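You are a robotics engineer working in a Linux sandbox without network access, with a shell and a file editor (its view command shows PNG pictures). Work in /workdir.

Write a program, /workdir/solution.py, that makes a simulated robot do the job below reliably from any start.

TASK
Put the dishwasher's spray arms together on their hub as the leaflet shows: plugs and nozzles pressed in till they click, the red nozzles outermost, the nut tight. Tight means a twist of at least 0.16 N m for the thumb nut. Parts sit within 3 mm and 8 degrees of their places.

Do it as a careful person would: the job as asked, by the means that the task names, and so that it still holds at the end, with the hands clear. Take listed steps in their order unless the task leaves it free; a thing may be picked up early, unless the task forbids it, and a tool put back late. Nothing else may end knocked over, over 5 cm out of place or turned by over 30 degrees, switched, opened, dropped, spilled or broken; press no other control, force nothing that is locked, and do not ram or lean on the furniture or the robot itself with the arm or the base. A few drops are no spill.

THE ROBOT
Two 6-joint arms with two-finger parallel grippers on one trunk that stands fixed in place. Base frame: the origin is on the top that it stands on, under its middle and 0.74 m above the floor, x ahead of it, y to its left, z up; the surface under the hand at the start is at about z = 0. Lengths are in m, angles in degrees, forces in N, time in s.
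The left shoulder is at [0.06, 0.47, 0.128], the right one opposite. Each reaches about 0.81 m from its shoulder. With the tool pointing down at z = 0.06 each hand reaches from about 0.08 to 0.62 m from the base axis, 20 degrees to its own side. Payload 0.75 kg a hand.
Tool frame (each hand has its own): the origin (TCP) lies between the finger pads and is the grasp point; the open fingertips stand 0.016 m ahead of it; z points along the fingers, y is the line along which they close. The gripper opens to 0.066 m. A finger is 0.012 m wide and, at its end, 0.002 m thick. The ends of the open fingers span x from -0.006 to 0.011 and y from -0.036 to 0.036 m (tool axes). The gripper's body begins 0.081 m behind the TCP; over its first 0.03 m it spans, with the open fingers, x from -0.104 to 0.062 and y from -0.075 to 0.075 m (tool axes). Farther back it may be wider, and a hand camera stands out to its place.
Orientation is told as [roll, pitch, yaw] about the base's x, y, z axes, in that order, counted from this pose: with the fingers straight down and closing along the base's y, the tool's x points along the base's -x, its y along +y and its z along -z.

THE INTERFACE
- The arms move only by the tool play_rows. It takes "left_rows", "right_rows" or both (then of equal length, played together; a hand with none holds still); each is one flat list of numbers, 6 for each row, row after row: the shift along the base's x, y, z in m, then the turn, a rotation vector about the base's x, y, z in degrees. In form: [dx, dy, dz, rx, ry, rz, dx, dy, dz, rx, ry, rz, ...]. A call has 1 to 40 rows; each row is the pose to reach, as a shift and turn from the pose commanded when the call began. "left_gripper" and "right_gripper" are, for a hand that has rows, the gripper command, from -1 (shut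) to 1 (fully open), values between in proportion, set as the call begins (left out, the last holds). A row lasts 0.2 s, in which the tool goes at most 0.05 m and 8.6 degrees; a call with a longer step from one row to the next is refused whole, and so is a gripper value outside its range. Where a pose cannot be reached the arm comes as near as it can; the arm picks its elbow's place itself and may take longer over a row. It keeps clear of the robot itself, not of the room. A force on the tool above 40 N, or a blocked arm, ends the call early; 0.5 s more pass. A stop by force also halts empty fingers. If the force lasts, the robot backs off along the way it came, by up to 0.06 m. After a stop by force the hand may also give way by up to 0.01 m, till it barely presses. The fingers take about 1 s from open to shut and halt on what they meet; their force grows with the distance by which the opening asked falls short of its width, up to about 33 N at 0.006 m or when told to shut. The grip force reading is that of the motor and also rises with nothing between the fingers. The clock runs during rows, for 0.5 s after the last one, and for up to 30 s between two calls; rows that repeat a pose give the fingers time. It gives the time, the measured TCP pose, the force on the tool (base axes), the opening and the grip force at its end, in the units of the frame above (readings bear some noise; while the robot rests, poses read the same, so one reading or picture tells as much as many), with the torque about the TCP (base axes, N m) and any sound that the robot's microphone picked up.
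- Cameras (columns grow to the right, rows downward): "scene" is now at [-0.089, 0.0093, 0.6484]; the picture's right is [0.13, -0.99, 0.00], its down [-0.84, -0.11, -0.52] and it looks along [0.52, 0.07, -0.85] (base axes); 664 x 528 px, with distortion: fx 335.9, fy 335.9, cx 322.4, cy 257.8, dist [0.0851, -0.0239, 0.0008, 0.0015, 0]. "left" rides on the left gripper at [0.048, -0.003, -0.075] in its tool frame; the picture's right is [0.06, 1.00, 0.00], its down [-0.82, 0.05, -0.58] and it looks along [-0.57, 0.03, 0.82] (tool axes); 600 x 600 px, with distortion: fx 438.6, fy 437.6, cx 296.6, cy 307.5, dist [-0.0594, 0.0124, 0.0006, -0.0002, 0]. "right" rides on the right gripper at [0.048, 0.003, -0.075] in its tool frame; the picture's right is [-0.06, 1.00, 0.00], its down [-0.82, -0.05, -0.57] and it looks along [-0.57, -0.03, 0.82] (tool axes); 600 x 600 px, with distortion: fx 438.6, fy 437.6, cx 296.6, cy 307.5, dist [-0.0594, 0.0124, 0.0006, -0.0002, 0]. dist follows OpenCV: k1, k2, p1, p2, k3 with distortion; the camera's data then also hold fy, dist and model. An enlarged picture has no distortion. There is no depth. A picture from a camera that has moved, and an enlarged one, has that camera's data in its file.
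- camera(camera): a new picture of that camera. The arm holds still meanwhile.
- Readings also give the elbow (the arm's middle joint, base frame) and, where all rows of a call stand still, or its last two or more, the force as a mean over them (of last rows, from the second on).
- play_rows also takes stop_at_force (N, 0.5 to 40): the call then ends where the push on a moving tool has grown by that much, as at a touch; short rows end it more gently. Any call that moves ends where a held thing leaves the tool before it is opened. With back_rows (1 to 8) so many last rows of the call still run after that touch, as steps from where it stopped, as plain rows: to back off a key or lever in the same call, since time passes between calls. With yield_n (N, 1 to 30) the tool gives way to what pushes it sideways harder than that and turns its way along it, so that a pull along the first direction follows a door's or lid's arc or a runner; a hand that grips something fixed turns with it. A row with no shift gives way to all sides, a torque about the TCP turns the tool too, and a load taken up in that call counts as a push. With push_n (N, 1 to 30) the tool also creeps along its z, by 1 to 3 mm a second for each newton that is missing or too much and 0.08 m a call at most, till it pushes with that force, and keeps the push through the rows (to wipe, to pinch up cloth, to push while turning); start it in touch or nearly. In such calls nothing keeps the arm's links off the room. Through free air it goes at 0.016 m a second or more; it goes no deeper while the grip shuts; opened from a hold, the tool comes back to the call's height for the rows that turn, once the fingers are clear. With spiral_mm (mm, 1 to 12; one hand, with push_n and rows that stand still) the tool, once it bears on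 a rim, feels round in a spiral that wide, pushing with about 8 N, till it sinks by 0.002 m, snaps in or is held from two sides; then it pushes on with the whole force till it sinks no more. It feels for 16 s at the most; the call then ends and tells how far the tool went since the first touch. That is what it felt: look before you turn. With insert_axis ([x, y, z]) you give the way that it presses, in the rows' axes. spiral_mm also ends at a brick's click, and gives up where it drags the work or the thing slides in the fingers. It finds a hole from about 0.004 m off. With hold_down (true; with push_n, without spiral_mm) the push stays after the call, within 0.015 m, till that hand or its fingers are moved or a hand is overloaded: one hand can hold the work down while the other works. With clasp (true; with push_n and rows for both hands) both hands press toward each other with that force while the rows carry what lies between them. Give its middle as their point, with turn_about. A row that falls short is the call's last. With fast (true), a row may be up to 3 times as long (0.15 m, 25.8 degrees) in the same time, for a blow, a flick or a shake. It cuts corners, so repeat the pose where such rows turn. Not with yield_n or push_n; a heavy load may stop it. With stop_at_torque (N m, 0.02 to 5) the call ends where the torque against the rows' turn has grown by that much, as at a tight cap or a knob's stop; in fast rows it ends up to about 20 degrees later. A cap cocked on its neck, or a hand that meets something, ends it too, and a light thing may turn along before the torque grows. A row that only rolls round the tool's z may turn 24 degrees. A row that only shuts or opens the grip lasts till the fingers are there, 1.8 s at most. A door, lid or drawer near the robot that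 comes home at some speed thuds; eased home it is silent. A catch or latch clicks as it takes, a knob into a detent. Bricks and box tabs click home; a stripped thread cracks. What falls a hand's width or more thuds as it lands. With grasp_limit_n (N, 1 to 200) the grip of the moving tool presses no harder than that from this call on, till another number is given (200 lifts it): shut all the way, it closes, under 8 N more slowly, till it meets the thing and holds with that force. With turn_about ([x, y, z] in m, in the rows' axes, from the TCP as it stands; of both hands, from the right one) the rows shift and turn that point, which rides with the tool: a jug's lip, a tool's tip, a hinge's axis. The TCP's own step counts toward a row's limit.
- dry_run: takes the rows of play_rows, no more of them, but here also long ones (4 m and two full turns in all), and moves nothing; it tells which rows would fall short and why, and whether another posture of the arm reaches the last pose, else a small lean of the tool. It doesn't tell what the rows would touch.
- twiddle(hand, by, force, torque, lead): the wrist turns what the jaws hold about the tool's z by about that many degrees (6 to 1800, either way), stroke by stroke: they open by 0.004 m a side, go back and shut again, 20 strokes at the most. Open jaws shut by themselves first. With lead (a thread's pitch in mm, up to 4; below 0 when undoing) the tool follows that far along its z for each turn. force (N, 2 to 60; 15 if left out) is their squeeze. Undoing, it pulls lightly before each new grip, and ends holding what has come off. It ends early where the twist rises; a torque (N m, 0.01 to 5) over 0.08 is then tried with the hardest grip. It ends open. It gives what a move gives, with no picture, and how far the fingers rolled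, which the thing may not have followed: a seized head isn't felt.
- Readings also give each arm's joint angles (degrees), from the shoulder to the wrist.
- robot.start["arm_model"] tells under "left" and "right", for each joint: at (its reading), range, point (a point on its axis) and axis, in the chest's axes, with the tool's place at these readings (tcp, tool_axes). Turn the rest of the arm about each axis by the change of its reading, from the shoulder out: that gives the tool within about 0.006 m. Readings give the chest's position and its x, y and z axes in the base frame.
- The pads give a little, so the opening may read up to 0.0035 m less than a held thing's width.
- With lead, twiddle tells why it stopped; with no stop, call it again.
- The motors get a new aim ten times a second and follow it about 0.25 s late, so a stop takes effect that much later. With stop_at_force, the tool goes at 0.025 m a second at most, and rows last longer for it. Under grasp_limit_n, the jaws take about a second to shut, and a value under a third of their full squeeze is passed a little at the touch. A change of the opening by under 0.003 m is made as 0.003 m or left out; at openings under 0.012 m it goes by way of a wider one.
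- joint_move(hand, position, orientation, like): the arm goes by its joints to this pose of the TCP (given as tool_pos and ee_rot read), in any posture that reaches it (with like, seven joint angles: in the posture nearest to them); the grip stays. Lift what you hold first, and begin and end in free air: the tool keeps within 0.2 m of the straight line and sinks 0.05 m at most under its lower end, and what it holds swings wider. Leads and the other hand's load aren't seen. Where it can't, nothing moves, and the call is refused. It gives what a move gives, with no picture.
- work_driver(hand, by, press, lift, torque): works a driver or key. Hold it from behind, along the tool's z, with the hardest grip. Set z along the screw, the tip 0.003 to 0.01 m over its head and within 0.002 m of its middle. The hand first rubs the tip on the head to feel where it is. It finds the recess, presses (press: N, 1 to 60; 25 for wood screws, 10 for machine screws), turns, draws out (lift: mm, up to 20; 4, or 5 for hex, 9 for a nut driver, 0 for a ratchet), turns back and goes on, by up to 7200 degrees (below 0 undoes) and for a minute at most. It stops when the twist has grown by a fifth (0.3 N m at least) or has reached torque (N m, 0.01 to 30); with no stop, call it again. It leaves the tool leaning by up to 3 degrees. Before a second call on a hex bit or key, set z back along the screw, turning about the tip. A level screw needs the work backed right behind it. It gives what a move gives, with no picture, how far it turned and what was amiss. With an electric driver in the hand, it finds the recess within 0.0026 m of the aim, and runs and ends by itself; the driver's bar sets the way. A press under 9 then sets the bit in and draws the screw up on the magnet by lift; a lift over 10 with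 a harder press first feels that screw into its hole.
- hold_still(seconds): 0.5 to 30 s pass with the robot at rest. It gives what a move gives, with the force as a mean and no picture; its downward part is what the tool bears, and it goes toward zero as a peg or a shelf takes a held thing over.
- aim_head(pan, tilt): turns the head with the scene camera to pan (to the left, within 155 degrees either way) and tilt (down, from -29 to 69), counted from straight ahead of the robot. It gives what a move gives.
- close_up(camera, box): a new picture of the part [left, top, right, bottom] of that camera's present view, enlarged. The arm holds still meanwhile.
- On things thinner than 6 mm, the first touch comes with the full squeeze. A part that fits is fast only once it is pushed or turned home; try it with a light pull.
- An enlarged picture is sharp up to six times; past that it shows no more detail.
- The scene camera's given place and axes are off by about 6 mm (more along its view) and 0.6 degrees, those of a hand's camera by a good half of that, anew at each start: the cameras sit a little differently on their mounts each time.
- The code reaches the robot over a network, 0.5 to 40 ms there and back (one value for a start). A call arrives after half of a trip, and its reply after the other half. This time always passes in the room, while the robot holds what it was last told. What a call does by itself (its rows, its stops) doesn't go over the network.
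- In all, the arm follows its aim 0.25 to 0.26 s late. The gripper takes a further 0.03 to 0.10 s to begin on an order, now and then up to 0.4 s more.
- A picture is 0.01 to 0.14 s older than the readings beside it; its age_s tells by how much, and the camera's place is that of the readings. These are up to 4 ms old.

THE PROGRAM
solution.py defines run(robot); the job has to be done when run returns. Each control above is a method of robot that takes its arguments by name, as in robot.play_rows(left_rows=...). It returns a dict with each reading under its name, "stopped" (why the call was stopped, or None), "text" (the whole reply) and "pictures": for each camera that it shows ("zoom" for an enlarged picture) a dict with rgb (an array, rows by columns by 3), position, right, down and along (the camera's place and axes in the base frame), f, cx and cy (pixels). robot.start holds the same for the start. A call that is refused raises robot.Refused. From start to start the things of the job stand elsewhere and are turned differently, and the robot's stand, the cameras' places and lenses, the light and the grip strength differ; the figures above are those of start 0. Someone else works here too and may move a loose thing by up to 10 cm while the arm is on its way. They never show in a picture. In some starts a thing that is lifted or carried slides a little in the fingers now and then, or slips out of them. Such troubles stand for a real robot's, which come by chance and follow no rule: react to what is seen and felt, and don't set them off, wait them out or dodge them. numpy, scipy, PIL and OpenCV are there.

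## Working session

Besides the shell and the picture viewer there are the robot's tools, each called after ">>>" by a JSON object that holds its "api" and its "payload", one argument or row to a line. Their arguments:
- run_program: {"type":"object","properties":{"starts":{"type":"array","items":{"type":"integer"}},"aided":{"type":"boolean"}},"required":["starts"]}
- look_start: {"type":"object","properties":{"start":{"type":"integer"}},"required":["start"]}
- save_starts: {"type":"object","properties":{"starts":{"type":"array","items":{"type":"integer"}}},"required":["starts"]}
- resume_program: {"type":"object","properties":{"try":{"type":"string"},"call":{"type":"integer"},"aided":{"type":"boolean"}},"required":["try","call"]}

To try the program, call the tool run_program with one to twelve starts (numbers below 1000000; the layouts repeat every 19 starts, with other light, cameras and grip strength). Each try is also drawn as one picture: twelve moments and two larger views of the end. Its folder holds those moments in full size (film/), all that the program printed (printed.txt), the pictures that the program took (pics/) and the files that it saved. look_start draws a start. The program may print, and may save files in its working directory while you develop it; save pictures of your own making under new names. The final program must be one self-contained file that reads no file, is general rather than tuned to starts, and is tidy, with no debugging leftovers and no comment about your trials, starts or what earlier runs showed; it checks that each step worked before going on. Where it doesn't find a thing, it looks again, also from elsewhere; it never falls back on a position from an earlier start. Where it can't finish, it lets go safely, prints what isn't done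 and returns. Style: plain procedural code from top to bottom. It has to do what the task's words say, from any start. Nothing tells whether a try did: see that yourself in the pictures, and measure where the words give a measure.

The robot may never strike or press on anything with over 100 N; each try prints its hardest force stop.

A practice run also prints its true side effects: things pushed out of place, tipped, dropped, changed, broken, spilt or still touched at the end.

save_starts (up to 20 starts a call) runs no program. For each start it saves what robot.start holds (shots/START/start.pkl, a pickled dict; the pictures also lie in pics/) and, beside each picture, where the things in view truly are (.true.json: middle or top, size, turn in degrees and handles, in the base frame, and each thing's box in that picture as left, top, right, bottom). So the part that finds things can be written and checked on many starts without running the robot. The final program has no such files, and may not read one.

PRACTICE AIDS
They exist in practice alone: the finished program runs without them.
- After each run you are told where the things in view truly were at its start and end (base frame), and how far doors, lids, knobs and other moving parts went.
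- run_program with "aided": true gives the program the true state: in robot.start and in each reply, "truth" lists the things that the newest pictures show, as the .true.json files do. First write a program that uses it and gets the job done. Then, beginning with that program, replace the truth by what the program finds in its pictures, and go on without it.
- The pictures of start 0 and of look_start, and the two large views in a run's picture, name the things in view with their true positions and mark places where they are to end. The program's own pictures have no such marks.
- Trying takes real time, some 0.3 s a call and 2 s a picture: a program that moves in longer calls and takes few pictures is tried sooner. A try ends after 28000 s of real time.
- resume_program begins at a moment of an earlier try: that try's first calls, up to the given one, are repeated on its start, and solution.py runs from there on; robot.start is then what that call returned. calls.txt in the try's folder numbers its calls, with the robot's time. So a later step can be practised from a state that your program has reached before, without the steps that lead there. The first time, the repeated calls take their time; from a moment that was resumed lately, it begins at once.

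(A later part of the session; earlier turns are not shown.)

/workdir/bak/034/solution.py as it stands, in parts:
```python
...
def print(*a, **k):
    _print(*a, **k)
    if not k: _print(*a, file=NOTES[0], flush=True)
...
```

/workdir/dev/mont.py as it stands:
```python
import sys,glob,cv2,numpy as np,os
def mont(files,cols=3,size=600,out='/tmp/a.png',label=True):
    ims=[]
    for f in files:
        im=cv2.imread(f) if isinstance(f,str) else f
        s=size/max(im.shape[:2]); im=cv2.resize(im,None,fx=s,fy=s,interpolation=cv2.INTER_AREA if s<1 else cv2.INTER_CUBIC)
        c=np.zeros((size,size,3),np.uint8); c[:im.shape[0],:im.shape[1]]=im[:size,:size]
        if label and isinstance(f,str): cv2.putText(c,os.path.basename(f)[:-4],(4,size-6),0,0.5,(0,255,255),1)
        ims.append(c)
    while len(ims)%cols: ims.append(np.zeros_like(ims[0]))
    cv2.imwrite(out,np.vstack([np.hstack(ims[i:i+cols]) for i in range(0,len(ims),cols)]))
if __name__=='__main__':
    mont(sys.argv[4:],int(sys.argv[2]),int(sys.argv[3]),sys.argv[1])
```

View /tmp/a.png

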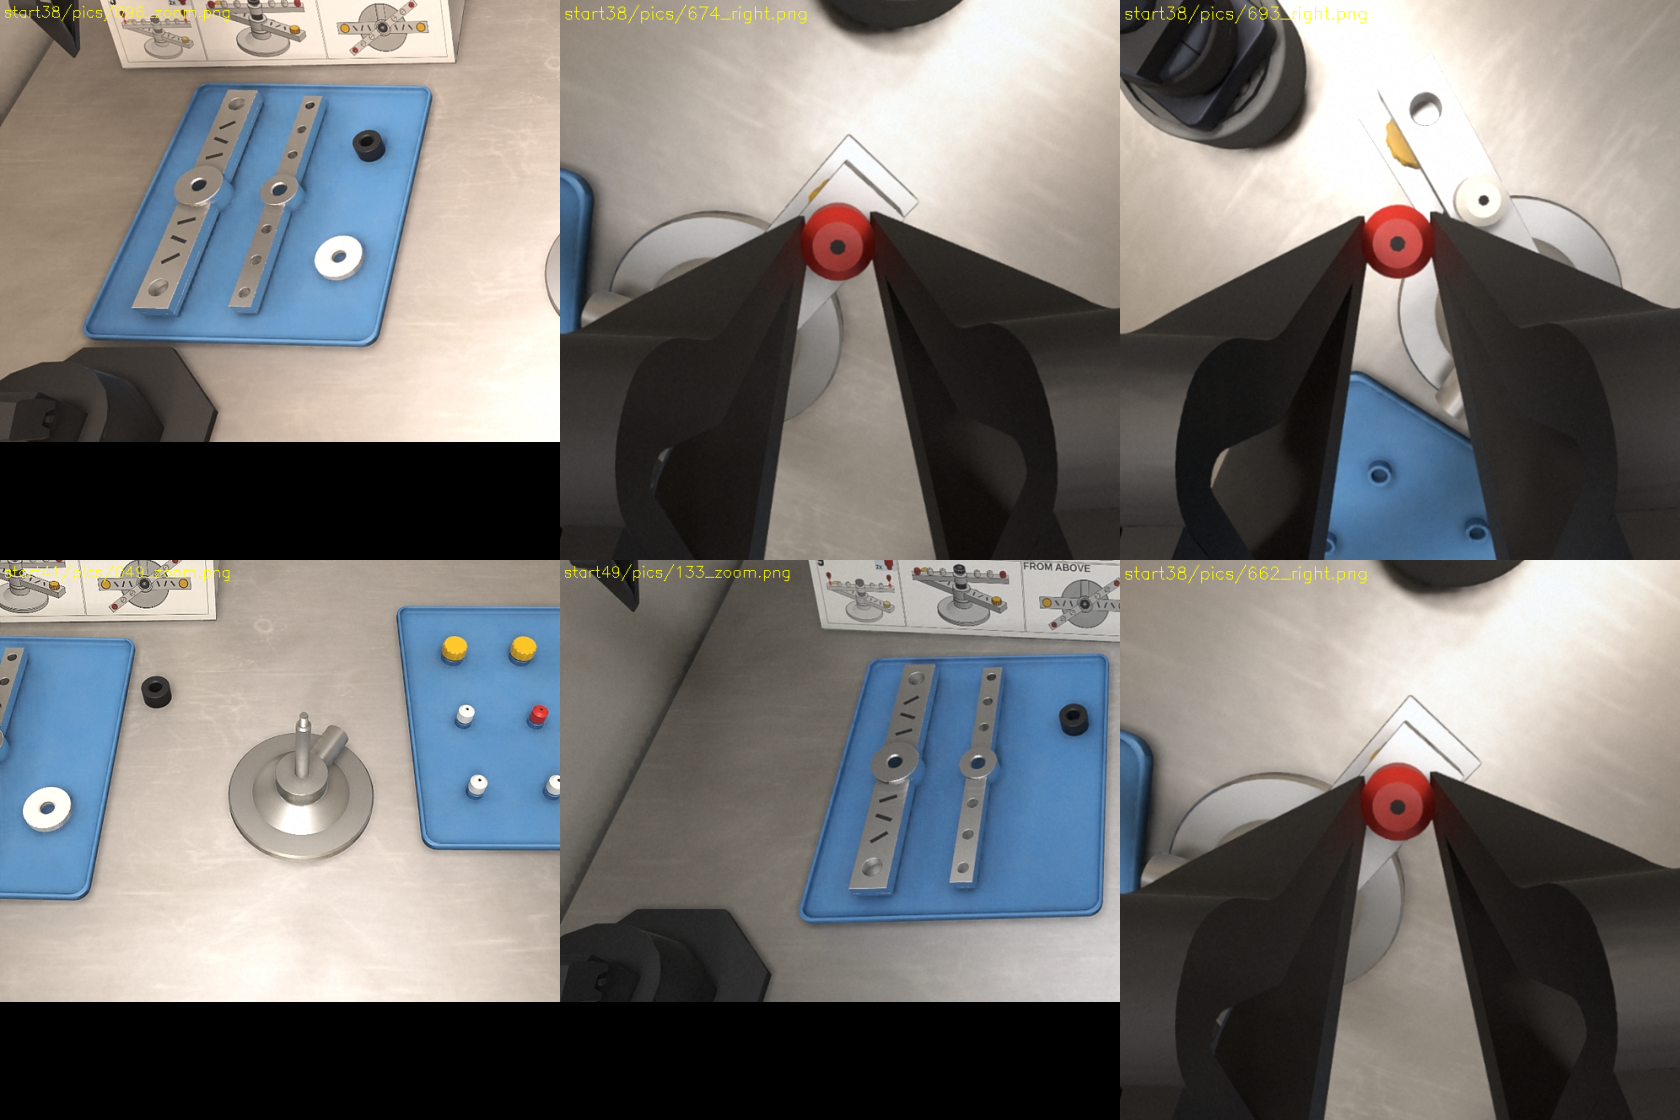

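>>> {"api": "run_program", "payload": {
  "starts": [50,51,52,53,54,55,56,4711,90210,654321],
  "aided": false
}}

```text
start 50: the program ran to its end; ended at 939 s after 552 calls; force stops 0; side effects: none; picture: runs/041_start50/film.png
truly, at the start (base frame, m): spray arm hub middle [0.404, 0.017, 0.073], turned 14.0 degrees; bearing ring middle [0.285, 0.23, 0.01], turned -89.0 degrees; wide wash arm middle [0.352, 0.395, 0.019], turned 1.0 degrees; spacer bush middle [0.376, 0.199, 0.015], turned -157.0 degrees; narrow rinse arm middle [0.353, 0.31, 0.016], turned 1.0 degrees; flush plug middle [0.419, -0.196, 0.017], turned -88.0 degrees; flush plug middle [0.422, -0.276, 0.017], turned -88.0 degrees; white nozzle middle [0.234, -0.202, 0.018], turned -88.0 degrees; white nozzle middle [0.237, -0.282, 0.018], turned -88.0 degrees; white nozzle middle [0.33, -0.359, 0.018], turned -88.0 degrees; white nozzle middle [0.324, -0.199, 0.018], turned -88.0 degrees; red nozzle middle [0.191, -0.337, 0.014], turned -98.0 degrees; red nozzle middle [0.327, -0.279, 0.018], turned -88.0 degrees; thumb nut middle [0.425, -0.356, 0.015], turned -88.0 degrees; nozzle tray middle [0.337, -0.284, 0.007], turned -88.0 degrees; spray arm tray middle [0.353, 0.32, 0.006], turned -89.0 degrees
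truly, at the end (base frame, m): spray arm hub middle [0.281, -0.044, 0.073], turned 15.0 degrees; bearing ring middle [0.281, -0.045, 0.055], turned 175.0 degrees; wide wash arm middle [0.281, -0.044, 0.073], turned -35.0 degrees; spacer bush middle [0.281, -0.044, 0.097], turned -146.0 degrees; narrow rinse arm middle [0.281, -0.044, 0.118], turned -35.0 degrees; flush plug middle [0.185, 0.024, 0.082], turned -79.0 degrees; flush plug middle [0.377, -0.113, 0.082], turned -63.0 degrees; white nozzle middle [0.241, -0.017, 0.129], turned -91.0 degrees; white nozzle middle [0.212, 0.004, 0.129], turned 176.0 degrees; white nozzle middle [0.35, -0.092, 0.129], turned -48.0 degrees; white nozzle middle [0.32, -0.071, 0.129], turned 71.0 degrees; red nozzle middle [0.379, -0.112, 0.129], turned -110.0 degrees; red nozzle middle [0.182, 0.024, 0.129], turned -64.0 degrees; thumb nut middle [0.281, -0.044, 0.141], turned -41.0 degrees; blue t-shirt middle [0.478, -0.556, 0.049], its own corners (two of the hem, then the upper outer ends) [[0.596, -0.56, 0.007], [0.453, -0.571, 0.006], [0.594, -0.492, 0.006], [0.552, -0.62, 0.006]], the middle of its top edge [0.341, -0.534, 0.009], 12% lying open; laundry basket middle [0.475, -0.554, 0.04], turned -90.0 degrees
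The spray arms are put together.

start 51: the program ran to its end; ended at 973 s after 595 calls; force stops 0; side effects: none; picture: runs/041_start51/film.png
truly, at the start (base frame, m): spray arm hub middle [0.309, 0.037, 0.073], turned -87.0 degrees; bearing ring middle [0.27, 0.243, 0.01], turned -87.0 degrees; wide wash arm middle [0.333, 0.409, 0.019], turned 3.0 degrees; spacer bush middle [0.391, 0.267, 0.015], turned 19.0 degrees; narrow rinse arm middle [0.337, 0.324, 0.016], turned 3.0 degrees; flush plug middle [0.43, -0.168, 0.017], turned -79.0 degrees; flush plug middle [0.446, -0.247, 0.017], turned -79.0 degrees; white nozzle middle [0.248, -0.205, 0.018], turned -79.0 degrees; white nozzle middle [0.264, -0.284, 0.018], turned -79.0 degrees; white nozzle middle [0.368, -0.344, 0.018], turned -79.0 degrees; white nozzle middle [0.337, -0.187, 0.018], turned -79.0 degrees; red nozzle middle [0.235, -0.383, 0.014], turned 84.0 degrees; red nozzle middle [0.353, -0.266, 0.018], turned -79.0 degrees; thumb nut middle [0.462, -0.325, 0.015], turned -79.0 degrees; nozzle tray middle [0.363, -0.269, 0.007], turned -79.0 degrees; spray arm tray middle [0.336, 0.334, 0.006], turned -87.0 degrees
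truly, at the end (base frame, m): spray arm hub middle [0.255, -0.043, 0.073], turned -87.0 degrees; bearing ring middle [0.255, -0.043, 0.055], turned -61.0 degrees; wide wash arm middle [0.254, -0.043, 0.073], turned -17.0 degrees; spacer bush middle [0.254, -0.043, 0.097], turned -15.0 degrees; narrow rinse arm middle [0.254, -0.043, 0.118], turned -32.0 degrees; flush plug middle [0.142, -0.008, 0.082], turned -52.0 degrees; flush plug middle [0.367, -0.078, 0.082], turned -36.0 degrees; white nozzle middle [0.295, -0.068, 0.129], turned -84.0 degrees; white nozzle middle [0.213, -0.018, 0.129], turned -66.0 degrees; white nozzle middle [0.183, 0.001, 0.129], turned -39.0 degrees; white nozzle middle [0.326, -0.087, 0.129], turned -127.0 degrees; red nozzle middle [0.356, -0.106, 0.129], turned -83.0 degrees; red nozzle middle [0.152, 0.02, 0.129], turned -47.0 degrees; thumb nut middle [0.255, -0.043, 0.141], turned -47.0 degrees; blue t-shirt middle [0.478, -0.556, 0.049], its own corners (two of the hem, then the upper outer ends) [[0.596, -0.56, 0.007], [0.453, -0.571, 0.006], [0.594, -0.492, 0.006], [0.552, -0.62, 0.006]], the middle of its top edge [0.341, -0.534, 0.009], 12% lying open; spray arm tray middle [0.336, 0.334, 0.006], turned -87.0 degrees
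The spray arms are put together.

start 52: the program ran to its end; ended at 1063 s after 632 calls; force stops 0; side effects: none; picture: runs/041_start52/film.png
truly, at the start (base frame, m): spray arm hub middle [0.296, -0.104, 0.073], turned 111.0 degrees; bearing ring middle [0.246, 0.139, 0.01], turned -86.0 degrees; wide wash arm middle [0.303, 0.307, 0.019], turned 4.0 degrees; spacer bush middle [0.439, 0.154, 0.015], turned -38.0 degrees; narrow rinse arm middle [0.31, 0.223, 0.016], turned 4.0 degrees; flush plug middle [0.44, -0.306, 0.017], turned -90.0 degrees; flush plug middle [0.44, -0.386, 0.017], turned -90.0 degrees; white nozzle middle [0.255, -0.306, 0.018], turned -90.0 degrees; white nozzle middle [0.255, -0.386, 0.018], turned -90.0 degrees; white nozzle middle [0.345, -0.466, 0.018], turned -90.0 degrees; white nozzle middle [0.345, -0.306, 0.018], turned -90.0 degrees; red nozzle middle [0.229, -0.577, 0.009], turned -131.0 degrees; red nozzle middle [0.345, -0.386, 0.018], turned -90.0 degrees; thumb nut middle [0.44, -0.466, 0.015], turned -90.0 degrees; spray arm tray middle [0.309, 0.233, 0.006], turned -86.0 degrees; nozzle tray middle [0.355, -0.391, 0.007], turned -90.0 degrees
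truly, at the end (base frame, m): spray arm hub middle [0.257, -0.041, 0.073], turned 106.0 degrees; bearing ring middle [0.257, -0.041, 0.055], turned -156.0 degrees; wide wash arm middle [0.256, -0.041, 0.073], turned -31.0 degrees; spacer bush middle [0.256, -0.041, 0.097], turned -68.0 degrees; narrow rinse arm middle [0.256, -0.041, 0.118], turned -31.0 degrees; flush plug middle [0.155, 0.019, 0.082], turned -61.0 degrees; flush plug middle [0.358, -0.101, 0.082], turned -45.0 degrees; white nozzle middle [0.184, 0.003, 0.129], turned -152.0 degrees; white nozzle middle [0.215, -0.016, 0.129], turned -88.0 degrees; white nozzle middle [0.297, -0.066, 0.129], turned -9.0 degrees; white nozzle middle [0.328, -0.084, 0.129], turned -62.0 degrees; red nozzle middle [0.359, -0.103, 0.129], turned -105.0 degrees; red nozzle middle [0.154, 0.021, 0.129], turned -30.0 degrees; thumb nut middle [0.257, -0.041, 0.141], turned -26.0 degrees; nozzle tray middle [0.355, -0.391, 0.007], turned -90.0 degrees; blue t-shirt middle [0.478, -0.657, 0.049], its own corners (two of the hem, then the upper outer ends) [[0.596, -0.66, 0.007], [0.453, -0.671, 0.006], [0.593, -0.592, 0.006], [0.551, -0.721, 0.006]], the middle of its top edge [0.341, -0.634, 0.009], 12% lying open
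Trying again, as the left arm was stopped: stopped in row 5 (left hand): the held thing left the tool; the commanded pose is now the measured one.
The spray arms are put together.

start 53: the program ran to its end; ended at 906 s after 541 calls; force stops 0; side effects: none; picture: runs/041_start53/film.png
truly, at the start (base frame, m): spray arm hub middle [0.348, 0.021, 0.073], turned -163.0 degrees; bearing ring middle [0.285, 0.281, 0.01], turned -90.0 degrees; wide wash arm middle [0.355, 0.444, 0.019], turned 0.0 degrees; spacer bush middle [0.392, 0.247, 0.015], turned -134.0 degrees; narrow rinse arm middle [0.355, 0.359, 0.016], turned 0.0 degrees; flush plug middle [0.451, -0.157, 0.017], turned -91.0 degrees; flush plug middle [0.449, -0.237, 0.017], turned -91.0 degrees; white nozzle middle [0.266, -0.153, 0.018], turned -91.0 degrees; white nozzle middle [0.264, -0.233, 0.018], turned -91.0 degrees; white nozzle middle [0.352, -0.315, 0.018], turned -91.0 degrees; white nozzle middle [0.356, -0.155, 0.018], turned -91.0 degrees; red nozzle middle [0.224, -0.303, 0.014], turned -110.0 degrees; red nozzle middle [0.354, -0.235, 0.018], turned -91.0 degrees; thumb nut middle [0.447, -0.317, 0.015], turned -91.0 degrees; nozzle tray middle [0.364, -0.241, 0.007], turned -91.0 degrees; spray arm tray middle [0.355, 0.369, 0.006], turned -90.0 degrees
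truly, at the end (base frame, m): spray arm hub middle [0.245, -0.01, 0.073], turned -157.0 degrees; bearing ring middle [0.245, -0.01, 0.055], turned -90.0 degrees; wide wash arm middle [0.244, -0.01, 0.073], turned -30.0 degrees; spacer bush middle [0.244, -0.01, 0.097], turned -130.0 degrees; narrow rinse arm middle [0.244, -0.01, 0.118], turned -24.0 degrees; flush plug middle [0.347, -0.069, 0.082], turned -75.0 degrees; flush plug middle [0.142, 0.048, 0.082], turned -76.0 degrees; white nozzle middle [0.2, 0.009, 0.129], turned -86.0 degrees; white nozzle middle [0.168, 0.024, 0.129], turned -71.0 degrees; white nozzle middle [0.321, -0.044, 0.129], turned -42.0 degrees; white nozzle middle [0.288, -0.03, 0.129], turned -132.0 degrees; red nozzle middle [0.354, -0.059, 0.129], turned -100.0 degrees; red nozzle middle [0.135, 0.039, 0.129], turned -41.0 degrees; thumb nut middle [0.245, -0.01, 0.141], turned -40.0 degrees; blue t-shirt middle [0.478, -0.507, 0.049], its own corners (two of the hem, then the upper outer ends) [[0.596, -0.51, 0.007], [0.453, -0.521, 0.006], [0.593, -0.442, 0.006], [0.551, -0.571, 0.006]], the middle of its top edge [0.341, -0.484, 0.009], 12% lying open; spray arm tray middle [0.355, 0.369, 0.006], turned -90.0 degrees
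The spray arms are put together.

start 54: the program ran to its end; ended at 1051 s after 650 calls; force stops 0; side effects: none; picture: runs/041_start54/film.png
truly, at the start (base frame, m): spray arm hub middle [0.333, -0.019, 0.073], turned -4.0 degrees; bearing ring middle [0.289, 0.232, 0.01], turned -88.0 degrees; wide wash arm middle [0.352, 0.398, 0.019], turned 2.0 degrees; spacer bush middle [0.438, 0.218, 0.015], turned -3.0 degrees; narrow rinse arm middle [0.356, 0.313, 0.016], turned 2.0 degrees; flush plug middle [0.451, -0.203, 0.017], turned -88.0 degrees; flush plug middle [0.454, -0.283, 0.017], turned -88.0 degrees; white nozzle middle [0.266, -0.21, 0.018], turned -88.0 degrees; white nozzle middle [0.269, -0.29, 0.018], turned -88.0 degrees; white nozzle middle [0.362, -0.367, 0.018], turned -88.0 degrees; white nozzle middle [0.356, -0.207, 0.018], turned -88.0 degrees; red nozzle middle [0.246, -0.334, 0.014], turned -70.0 degrees; red nozzle middle [0.359, -0.287, 0.018], turned -88.0 degrees; thumb nut middle [0.457, -0.363, 0.015], turned -88.0 degrees; nozzle tray middle [0.369, -0.291, 0.007], turned -88.0 degrees; spray arm tray middle [0.355, 0.323, 0.006], turned -88.0 degrees
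truly, at the end (base frame, m): spray arm hub middle [0.307, -0.045, 0.073], turned -8.0 degrees; bearing ring middle [0.307, -0.045, 0.055], turned 168.0 degrees; wide wash arm middle [0.306, -0.045, 0.073], turned -29.0 degrees; spacer bush middle [0.307, -0.045, 0.097], turned -33.0 degrees; narrow rinse arm middle [0.306, -0.045, 0.118], turned 149.0 degrees; flush plug middle [0.203, 0.012, 0.082], turned -56.0 degrees; flush plug middle [0.41, -0.102, 0.082], turned -56.0 degrees; white nozzle middle [0.265, -0.02, 0.129], turned -72.0 degrees; white nozzle middle [0.347, -0.07, 0.129], turned -73.0 degrees; white nozzle middle [0.235, -0.001, 0.129], turned -42.0 degrees; white nozzle middle [0.378, -0.089, 0.129], turned -88.0 degrees; red nozzle middle [0.409, -0.107, 0.129], turned -105.0 degrees; red nozzle middle [0.204, 0.018, 0.129], turned -59.0 degrees; thumb nut middle [0.307, -0.045, 0.141], turned -32.0 degrees; blue t-shirt middle [0.478, -0.556, 0.049], its own corners (two of the hem, then the upper outer ends) [[0.596, -0.56, 0.007], [0.453, -0.571, 0.006], [0.594, -0.492, 0.006], [0.552, -0.62, 0.006]], the middle of its top edge [0.341, -0.534, 0.009], 12% lying open; laundry basket middle [0.475, -0.554, 0.04], turned -90.0 degrees
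The spray arms are put together.

start 55: the program ran to its end; ended at 975 s after 584 calls; force stops 0; side effects: none; picture: runs/041_start55/film.png
truly, at the start (base frame, m): spray arm hub middle [0.348, -0.054, 0.073], turned 124.0 degrees; bearing ring middle [0.263, 0.188, 0.01], turned -85.0 degrees; wide wash arm middle [0.319, 0.356, 0.019], turned 5.0 degrees; spacer bush middle [0.452, 0.205, 0.015], turned 115.0 degrees; narrow rinse arm middle [0.327, 0.271, 0.016], turned 5.0 degrees; flush plug middle [0.443, -0.255, 0.017], turned -90.0 degrees; flush plug middle [0.444, -0.335, 0.017], turned -90.0 degrees; white nozzle middle [0.258, -0.257, 0.018], turned -90.0 degrees; white nozzle middle [0.259, -0.337, 0.018], turned -90.0 degrees; white nozzle middle [0.349, -0.416, 0.018], turned -90.0 degrees; white nozzle middle [0.348, -0.256, 0.018], turned -90.0 degrees; red nozzle middle [0.18, -0.423, 0.009], turned -104.0 degrees; red nozzle middle [0.349, -0.336, 0.018], turned -90.0 degrees; thumb nut middle [0.444, -0.415, 0.015], turned -90.0 degrees; nozzle tray middle [0.359, -0.341, 0.007], turned -90.0 degrees; spray arm tray middle [0.326, 0.281, 0.006], turned -85.0 degrees
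truly, at the end (base frame, m): spray arm hub middle [0.272, -0.041, 0.073], turned 127.0 degrees; bearing ring middle [0.272, -0.041, 0.055], turned -40.0 degrees; wide wash arm middle [0.272, -0.041, 0.073], turned -30.0 degrees; spacer bush middle [0.272, -0.041, 0.097], turned 86.0 degrees; narrow rinse arm middle [0.272, -0.041, 0.118], turned -29.0 degrees; flush plug middle [0.17, 0.019, 0.082], turned -65.0 degrees; flush plug middle [0.374, -0.101, 0.082], turned -60.0 degrees; white nozzle middle [0.23, -0.017, 0.129], turned -55.0 degrees; white nozzle middle [0.314, -0.064, 0.129], turned -118.0 degrees; white nozzle middle [0.198, 0.0, 0.129], turned -29.0 degrees; white nozzle middle [0.345, -0.082, 0.129], turned -74.0 degrees; red nozzle middle [0.376, -0.099, 0.129], turned -104.0 degrees; red nozzle middle [0.167, 0.018, 0.129], turned -59.0 degrees; thumb nut middle [0.272, -0.041, 0.141], turned -24.0 degrees; blue t-shirt middle [0.478, -0.607, 0.049], its own corners (two of the hem, then the upper outer ends) [[0.596, -0.61, 0.007], [0.453, -0.621, 0.006], [0.593, -0.542, 0.006], [0.551, -0.671, 0.006]], the middle of its top edge [0.341, -0.584, 0.009], 12% lying open; nozzle tray middle [0.359, -0.341, 0.007], turned -89.0 degrees
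The spray arms are put together.

start 56: the program ran to its end; ended at 971 s after 587 calls; force stops 0; side effects: none; picture: runs/041_start56/film.png
truly, at the start (base frame, m): spray arm hub middle [0.379, -0.005, 0.073], turned 104.0 degrees; bearing ring middle [0.274, 0.238, 0.01], turned -87.0 degrees; wide wash arm middle [0.334, 0.405, 0.019], turned 3.0 degrees; spacer bush middle [0.412, 0.21, 0.015], turned -69.0 degrees; narrow rinse arm middle [0.339, 0.32, 0.016], turned 3.0 degrees; flush plug middle [0.453, -0.197, 0.017], turned -87.0 degrees; flush plug middle [0.458, -0.277, 0.017], turned -87.0 degrees; white nozzle middle [0.269, -0.207, 0.018], turned -87.0 degrees; white nozzle middle [0.273, -0.287, 0.018], turned -87.0 degrees; white nozzle middle [0.367, -0.362, 0.018], turned -87.0 degrees; white nozzle middle [0.359, -0.202, 0.018], turned -87.0 degrees; red nozzle middle [0.167, -0.4, 0.009], turned -117.0 degrees; red nozzle middle [0.363, -0.282, 0.018], turned -87.0 degrees; thumb nut middle [0.462, -0.357, 0.015], turned -87.0 degrees; nozzle tray middle [0.373, -0.286, 0.007], turned -87.0 degrees; spray arm tray middle [0.339, 0.33, 0.006], turned -87.0 degrees
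truly, at the end (base frame, m): spray arm hub middle [0.272, -0.038, 0.073], turned 92.0 degrees; bearing ring middle [0.272, -0.038, 0.055], turned -60.0 degrees; wide wash arm middle [0.272, -0.038, 0.073], turned -29.0 degrees; spacer bush middle [0.272, -0.038, 0.097], turned -67.0 degrees; narrow rinse arm middle [0.272, -0.038, 0.118], turned -27.0 degrees; flush plug middle [0.375, -0.094, 0.082], turned -55.0 degrees; flush plug middle [0.168, 0.019, 0.082], turned -58.0 degrees; white nozzle middle [0.229, -0.016, 0.129], turned -85.0 degrees; white nozzle middle [0.197, 0.0, 0.129], turned -68.0 degrees; white nozzle middle [0.315, -0.06, 0.129], turned -41.0 degrees; white nozzle middle [0.347, -0.076, 0.129], turned -24.0 degrees; red nozzle middle [0.379, -0.092, 0.129], turned -122.0 degrees; red nozzle middle [0.165, 0.016, 0.129], turned -55.0 degrees; thumb nut middle [0.272, -0.038, 0.141], turned -32.0 degrees; blue t-shirt middle [0.478, -0.557, 0.049], its own corners (two of the hem, then the upper outer ends) [[0.596, -0.56, 0.007], [0.453, -0.571, 0.006], [0.593, -0.492, 0.006], [0.551, -0.621, 0.006]], the middle of its top edge [0.341, -0.534, 0.009], 12% lying open; laundry basket middle [0.475, -0.554, 0.04], turned -90.0 degrees
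The spray arms are put together.

start 4711: the program ran to its end; ended at 1014 s after 616 calls; force stops 0; side effects: none; picture: runs/041_start4711/film.png
truly, at the start (base frame, m): spray arm hub middle [0.379, -0.005, 0.073], turned 104.0 degrees; bearing ring middle [0.274, 0.238, 0.01], turned -87.0 degrees; wide wash arm middle [0.334, 0.405, 0.019], turned 3.0 degrees; spacer bush middle [0.412, 0.21, 0.015], turned -69.0 degrees; narrow rinse arm middle [0.339, 0.32, 0.016], turned 3.0 degrees; flush plug middle [0.453, -0.197, 0.017], turned -87.0 degrees; flush plug middle [0.458, -0.277, 0.017], turned -87.0 degrees; white nozzle middle [0.269, -0.207, 0.018], turned -87.0 degrees; white nozzle middle [0.273, -0.287, 0.018], turned -87.0 degrees; white nozzle middle [0.367, -0.362, 0.018], turned -87.0 degrees; white nozzle middle [0.359, -0.202, 0.018], turned -87.0 degrees; red nozzle middle [0.167, -0.4, 0.009], turned -117.0 degrees; red nozzle middle [0.363, -0.282, 0.018], turned -87.0 degrees; thumb nut middle [0.462, -0.357, 0.015], turned -87.0 degrees; nozzle tray middle [0.373, -0.286, 0.007], turned -87.0 degrees; spray arm tray middle [0.339, 0.33, 0.006], turned -87.0 degrees
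truly, at the end (base frame, m): spray arm hub middle [0.271, -0.039, 0.073], turned 105.0 degrees; bearing ring middle [0.27, -0.039, 0.055], turned -62.0 degrees; wide wash arm middle [0.27, -0.038, 0.073], turned -32.0 degrees; spacer bush middle [0.271, -0.039, 0.097], turned -42.0 degrees; narrow rinse arm middle [0.27, -0.038, 0.118], turned -33.0 degrees; flush plug middle [0.171, 0.025, 0.082], turned -61.0 degrees; flush plug middle [0.37, -0.102, 0.082], turned -60.0 degrees; white nozzle middle [0.23, -0.012, 0.129], turned -90.0 degrees; white nozzle middle [0.2, 0.008, 0.129], turned -71.0 degrees; white nozzle middle [0.31, -0.065, 0.129], turned -47.0 degrees; white nozzle middle [0.34, -0.085, 0.129], turned 71.0 degrees; red nozzle middle [0.37, -0.104, 0.129], turned -129.0 degrees; red nozzle middle [0.17, 0.028, 0.129], turned -63.0 degrees; thumb nut middle [0.271, -0.039, 0.141], turned -52.0 degrees; blue t-shirt middle [0.478, -0.557, 0.049], its own corners (two of the hem, then the upper outer ends) [[0.596, -0.56, 0.007], [0.453, -0.571, 0.006], [0.593, -0.492, 0.006], [0.551, -0.621, 0.006]], the middle of its top edge [0.341, -0.534, 0.009], 12% lying open; laundry basket middle [0.475, -0.554, 0.04], turned -90.0 degrees
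The spray arms are put together.

start 90210: the program ran to its end; ended at 1063 s after 636 calls; force stops 0; side effects: none; picture: runs/041_start90210/film.png
truly, at the start (base frame, m): spray arm hub middle [0.348, -0.054, 0.073], turned 124.0 degrees; bearing ring middle [0.263, 0.188, 0.01], turned -85.0 degrees; wide wash arm middle [0.319, 0.356, 0.019], turned 5.0 degrees; spacer bush middle [0.452, 0.205, 0.015], turned 115.0 degrees; narrow rinse arm middle [0.327, 0.271, 0.016], turned 5.0 degrees; flush plug middle [0.443, -0.255, 0.017], turned -90.0 degrees; flush plug middle [0.444, -0.335, 0.017], turned -90.0 degrees; white nozzle middle [0.258, -0.257, 0.018], turned -90.0 degrees; white nozzle middle [0.259, -0.337, 0.018], turned -90.0 degrees; white nozzle middle [0.349, -0.416, 0.018], turned -90.0 degrees; white nozzle middle [0.348, -0.256, 0.018], turned -90.0 degrees; red nozzle middle [0.18, -0.423, 0.009], turned -104.0 degrees; red nozzle middle [0.349, -0.336, 0.018], turned -90.0 degrees; thumb nut middle [0.444, -0.415, 0.015], turned -90.0 degrees; spray arm tray middle [0.326, 0.281, 0.006], turned -85.0 degrees; spray arm leaflet middle [0.634, 0.328, 0.133], turned -87.0 degrees
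truly, at the end (base frame, m): spray arm hub middle [0.267, -0.028, 0.073], turned 123.0 degrees; bearing ring middle [0.267, -0.028, 0.055], turned -41.0 degrees; wide wash arm middle [0.267, -0.028, 0.073], turned -31.0 degrees; spacer bush middle [0.267, -0.028, 0.097], turned 69.0 degrees; narrow rinse arm middle [0.267, -0.027, 0.118], turned -33.0 degrees; flush plug middle [0.166, 0.034, 0.082], turned -62.0 degrees; flush plug middle [0.367, -0.089, 0.082], turned -61.0 degrees; white nozzle middle [0.196, 0.018, 0.129], turned -78.0 degrees; white nozzle middle [0.337, -0.073, 0.129], turned -121.0 degrees; white nozzle middle [0.226, -0.001, 0.129], turned -34.0 degrees; white nozzle middle [0.307, -0.054, 0.129], turned -78.0 degrees; red nozzle middle [0.367, -0.092, 0.129], turned -105.0 degrees; red nozzle middle [0.166, 0.038, 0.129], turned -64.0 degrees; thumb nut middle [0.267, -0.028, 0.141], turned -53.0 degrees; nozzle tray middle [0.359, -0.341, 0.007], turned -90.0 degrees; blue t-shirt middle [0.478, -0.607, 0.049], its own corners (two of the hem, then the upper outer ends) [[0.596, -0.61, 0.007], [0.453, -0.621, 0.006], [0.593, -0.542, 0.006], [0.551, -0.671, 0.006]], the middle of its top edge [0.341, -0.584, 0.009], 12% lying open
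The spray arms are put together.

start 654321: the program ran to its end; ended at 1083 s after 660 calls; force stops 0; side effects: none; picture: runs/041_start654321/film.png
truly, at the start (base frame, m): spray arm hub middle [0.379, -0.005, 0.073], turned 104.0 degrees; bearing ring middle [0.274, 0.238, 0.01], turned -87.0 degrees; wide wash arm middle [0.334, 0.405, 0.019], turned 3.0 degrees; spacer bush middle [0.412, 0.21, 0.015], turned -69.0 degrees; narrow rinse arm middle [0.339, 0.32, 0.016], turned 3.0 degrees; flush plug middle [0.453, -0.197, 0.017], turned -87.0 degrees; flush plug middle [0.458, -0.277, 0.017], turned -87.0 degrees; white nozzle middle [0.269, -0.207, 0.018], turned -87.0 degrees; white nozzle middle [0.273, -0.287, 0.018], turned -87.0 degrees; white nozzle middle [0.367, -0.362, 0.018], turned -87.0 degrees; white nozzle middle [0.359, -0.202, 0.018], turned -87.0 degrees; red nozzle middle [0.167, -0.4, 0.009], turned -117.0 degrees; red nozzle middle [0.363, -0.282, 0.018], turned -87.0 degrees; thumb nut middle [0.462, -0.357, 0.015], turned -87.0 degrees; nozzle tray middle [0.373, -0.286, 0.007], turned -87.0 degrees; spray arm tray middle [0.339, 0.33, 0.006], turned -87.0 degrees
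truly, at the end (base frame, m): spray arm hub middle [0.287, -0.045, 0.073], turned 108.0 degrees; bearing ring middle [0.287, -0.045, 0.055], turned -58.0 degrees; wide wash arm middle [0.287, -0.045, 0.073], turned -30.0 degrees; spacer bush middle [0.287, -0.045, 0.097], turned -57.0 degrees; narrow rinse arm middle [0.287, -0.045, 0.118], turned -23.0 degrees; flush plug middle [0.389, -0.104, 0.082], turned -57.0 degrees; flush plug middle [0.185, 0.014, 0.082], turned -58.0 degrees; white nozzle middle [0.21, -0.012, 0.129], turned -80.0 degrees; white nozzle middle [0.331, -0.063, 0.129], turned -66.0 degrees; white nozzle middle [0.243, -0.026, 0.129], turned -35.0 degrees; white nozzle middle [0.364, -0.077, 0.129], turned -8.0 degrees; red nozzle middle [0.398, -0.091, 0.129], turned -138.0 degrees; red nozzle middle [0.176, 0.002, 0.129], turned -51.0 degrees; thumb nut middle [0.287, -0.045, 0.141], turned -48.0 degrees; blue t-shirt middle [0.478, -0.556, 0.049], its own corners (two of the hem, then the upper outer ends) [[0.596, -0.56, 0.007], [0.453, -0.571, 0.006], [0.594, -0.492, 0.006], [0.552, -0.62, 0.006]], the middle of its top edge [0.341, -0.534, 0.009], 12% lying open; laundry basket middle [0.475, -0.554, 0.04], turned -90.0 degrees
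Trying again, as something is in the right hand's way.
The spray arms are put together.
```

```bash
cd /workdir; cmp solution.py runs/041_start50/solution.py && cmp solution.py runs/040_start38/solution.py && echo same file; grep -n -i -E "note\(|checkpoint|pickle|open\(|truth|imwrite|trial|debug|\bstarts?\b [0-9]" solution.py; python3 - <<'EOF'
import numpy as np
# true end positions (mm) from the last ten tries: hub, plugs, white nozzles, red nozzles
R={50:[(281,-44),(185,24),(377,-113),(241,-17),(212,4),(350,-92),(320,-71),(379,-112),(182,24)],
51:[(255,-43),(142,-8),(367,-78),(295,-68),(213,-18),(183,1),(326,-87),(356,-106),(152,20)],
52:[(257,-41),(155,19),(358,-101),(184,3),(215,-16),(297,-66),(328,-84),(359,-103),(154,21)],
53:[(245,-10),(347,-69),(142,48),(200,9),(168,24),(321,-44),(288,-30),(354,-59),(135,39)],
54:[(307,-45),(203,12),(410,-102),(265,-20),(347,-70),(235,-1),(378,-89),(409,-107),(204,18)],
55:[(272,-41),(170,19),(374,-101),(230,-17),(314,-64),(198,0),(345,-82),(376,-99),(167,18)],
56:[(272,-38),(375,-94),(168,19),(229,-16),(197,0),(315,-60),(347,-76),(379,-92),(165,16)],
4711:[(271,-39),(171,25),(370,-102),(230,-12),(200,8),(310,-65),(340,-85),(370,-104),(170,28)],
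90210:[(267,-28),(166,34),(367,-89),(196,18),(337,-73),(226,-1),(307,-54),(367,-92),(166,38)],
654321:[(287,-45),(389,-104),(185,14),(210,-12),(331,-63),(243,-26),(364,-77),(398,-91),(176,2)]}
for s,P in R.items():
    r=np.linalg.norm(np.array(P[1:])-P[0],axis=1); r[2:6].sort()
    print(s,'worst',np.abs(r-[118,118,48,48,84,84,120,120]).max().round(1))
EOF
for s in 52 654321; do ls runs/041_start$s/pics | grep png | grep -B3 -A2 "scene" | tail -7 | tr '\n' ' '; echo; done; ls runs/040_start49/pics | grep png | grep -B3 "132_scene" | tr '\n' ' '
```

```text
same file
50 worst 0.7
51 worst 1.0
52 worst 1.2
53 worst 0.8
54 worst 0.9
55 worst 0.9
56 worst 0.8
4711 worst 1.6
90210 worst 1.3
654321 worst 0.6
-- 108_left.png 111_left.png 113_left.png 124_scene.png 125_zoom.png 126_zoom.png 
-- 648_right.png 651_right.png 656_right.png 669_scene.png 670_zoom.png 671_zoom.png 
115_left.png 118_left.png 120_left.png 132_scene.png 
```

```bash
cd /workdir; python3 - <<'EOF'
import sys,cv2,glob
sys.path.append('/workdir/dev')
from mont import mont
fs=['runs/041_start52/pics/113_left.png','runs/040_start49/pics/120_left.png','runs/041_start654321/pics/656_right.png','runs/041_start654321/pics/671_zoom.png']
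fs+=[sorted(glob.glob(f'runs/041_start{s}/pics/*_right.png'))[-1] for s in (654321,)]+[sorted(glob.glob('runs/041_start654321/film/*.png'))[-1]]
ims=[]
for f in fs:
    im=cv2.imread(f); cv2.putText(im,f[9:],(4,20),0,0.6,(0,255,255),1); ims.append(im)
mont(ims,3,500)
EOF
```

```text
(no output)
```

View /tmp/a.png

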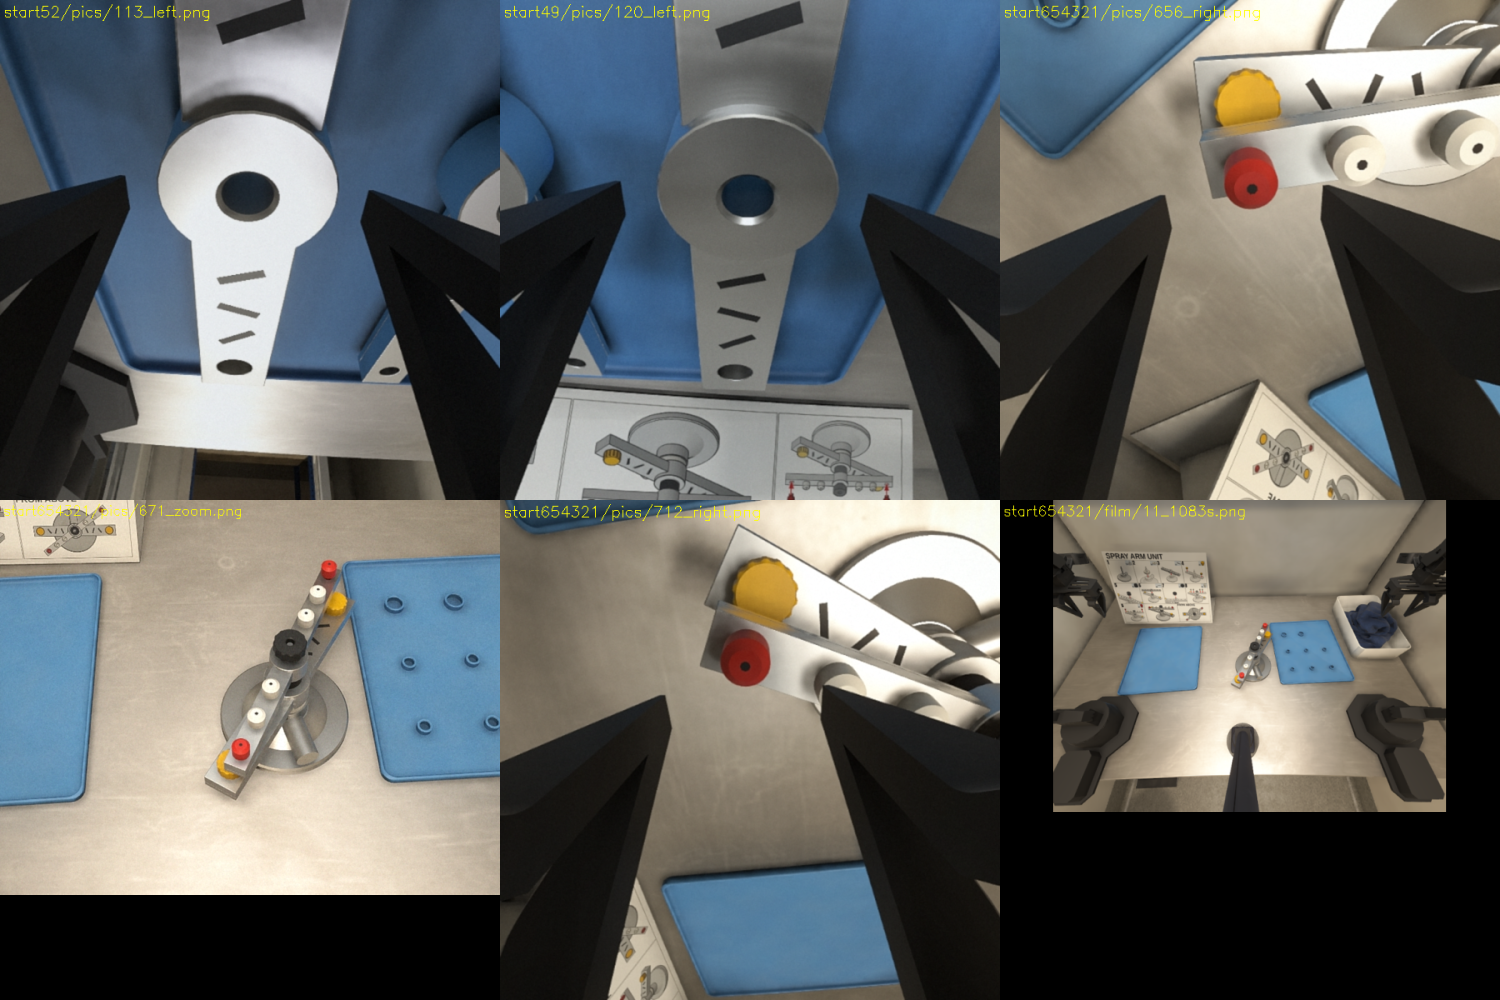

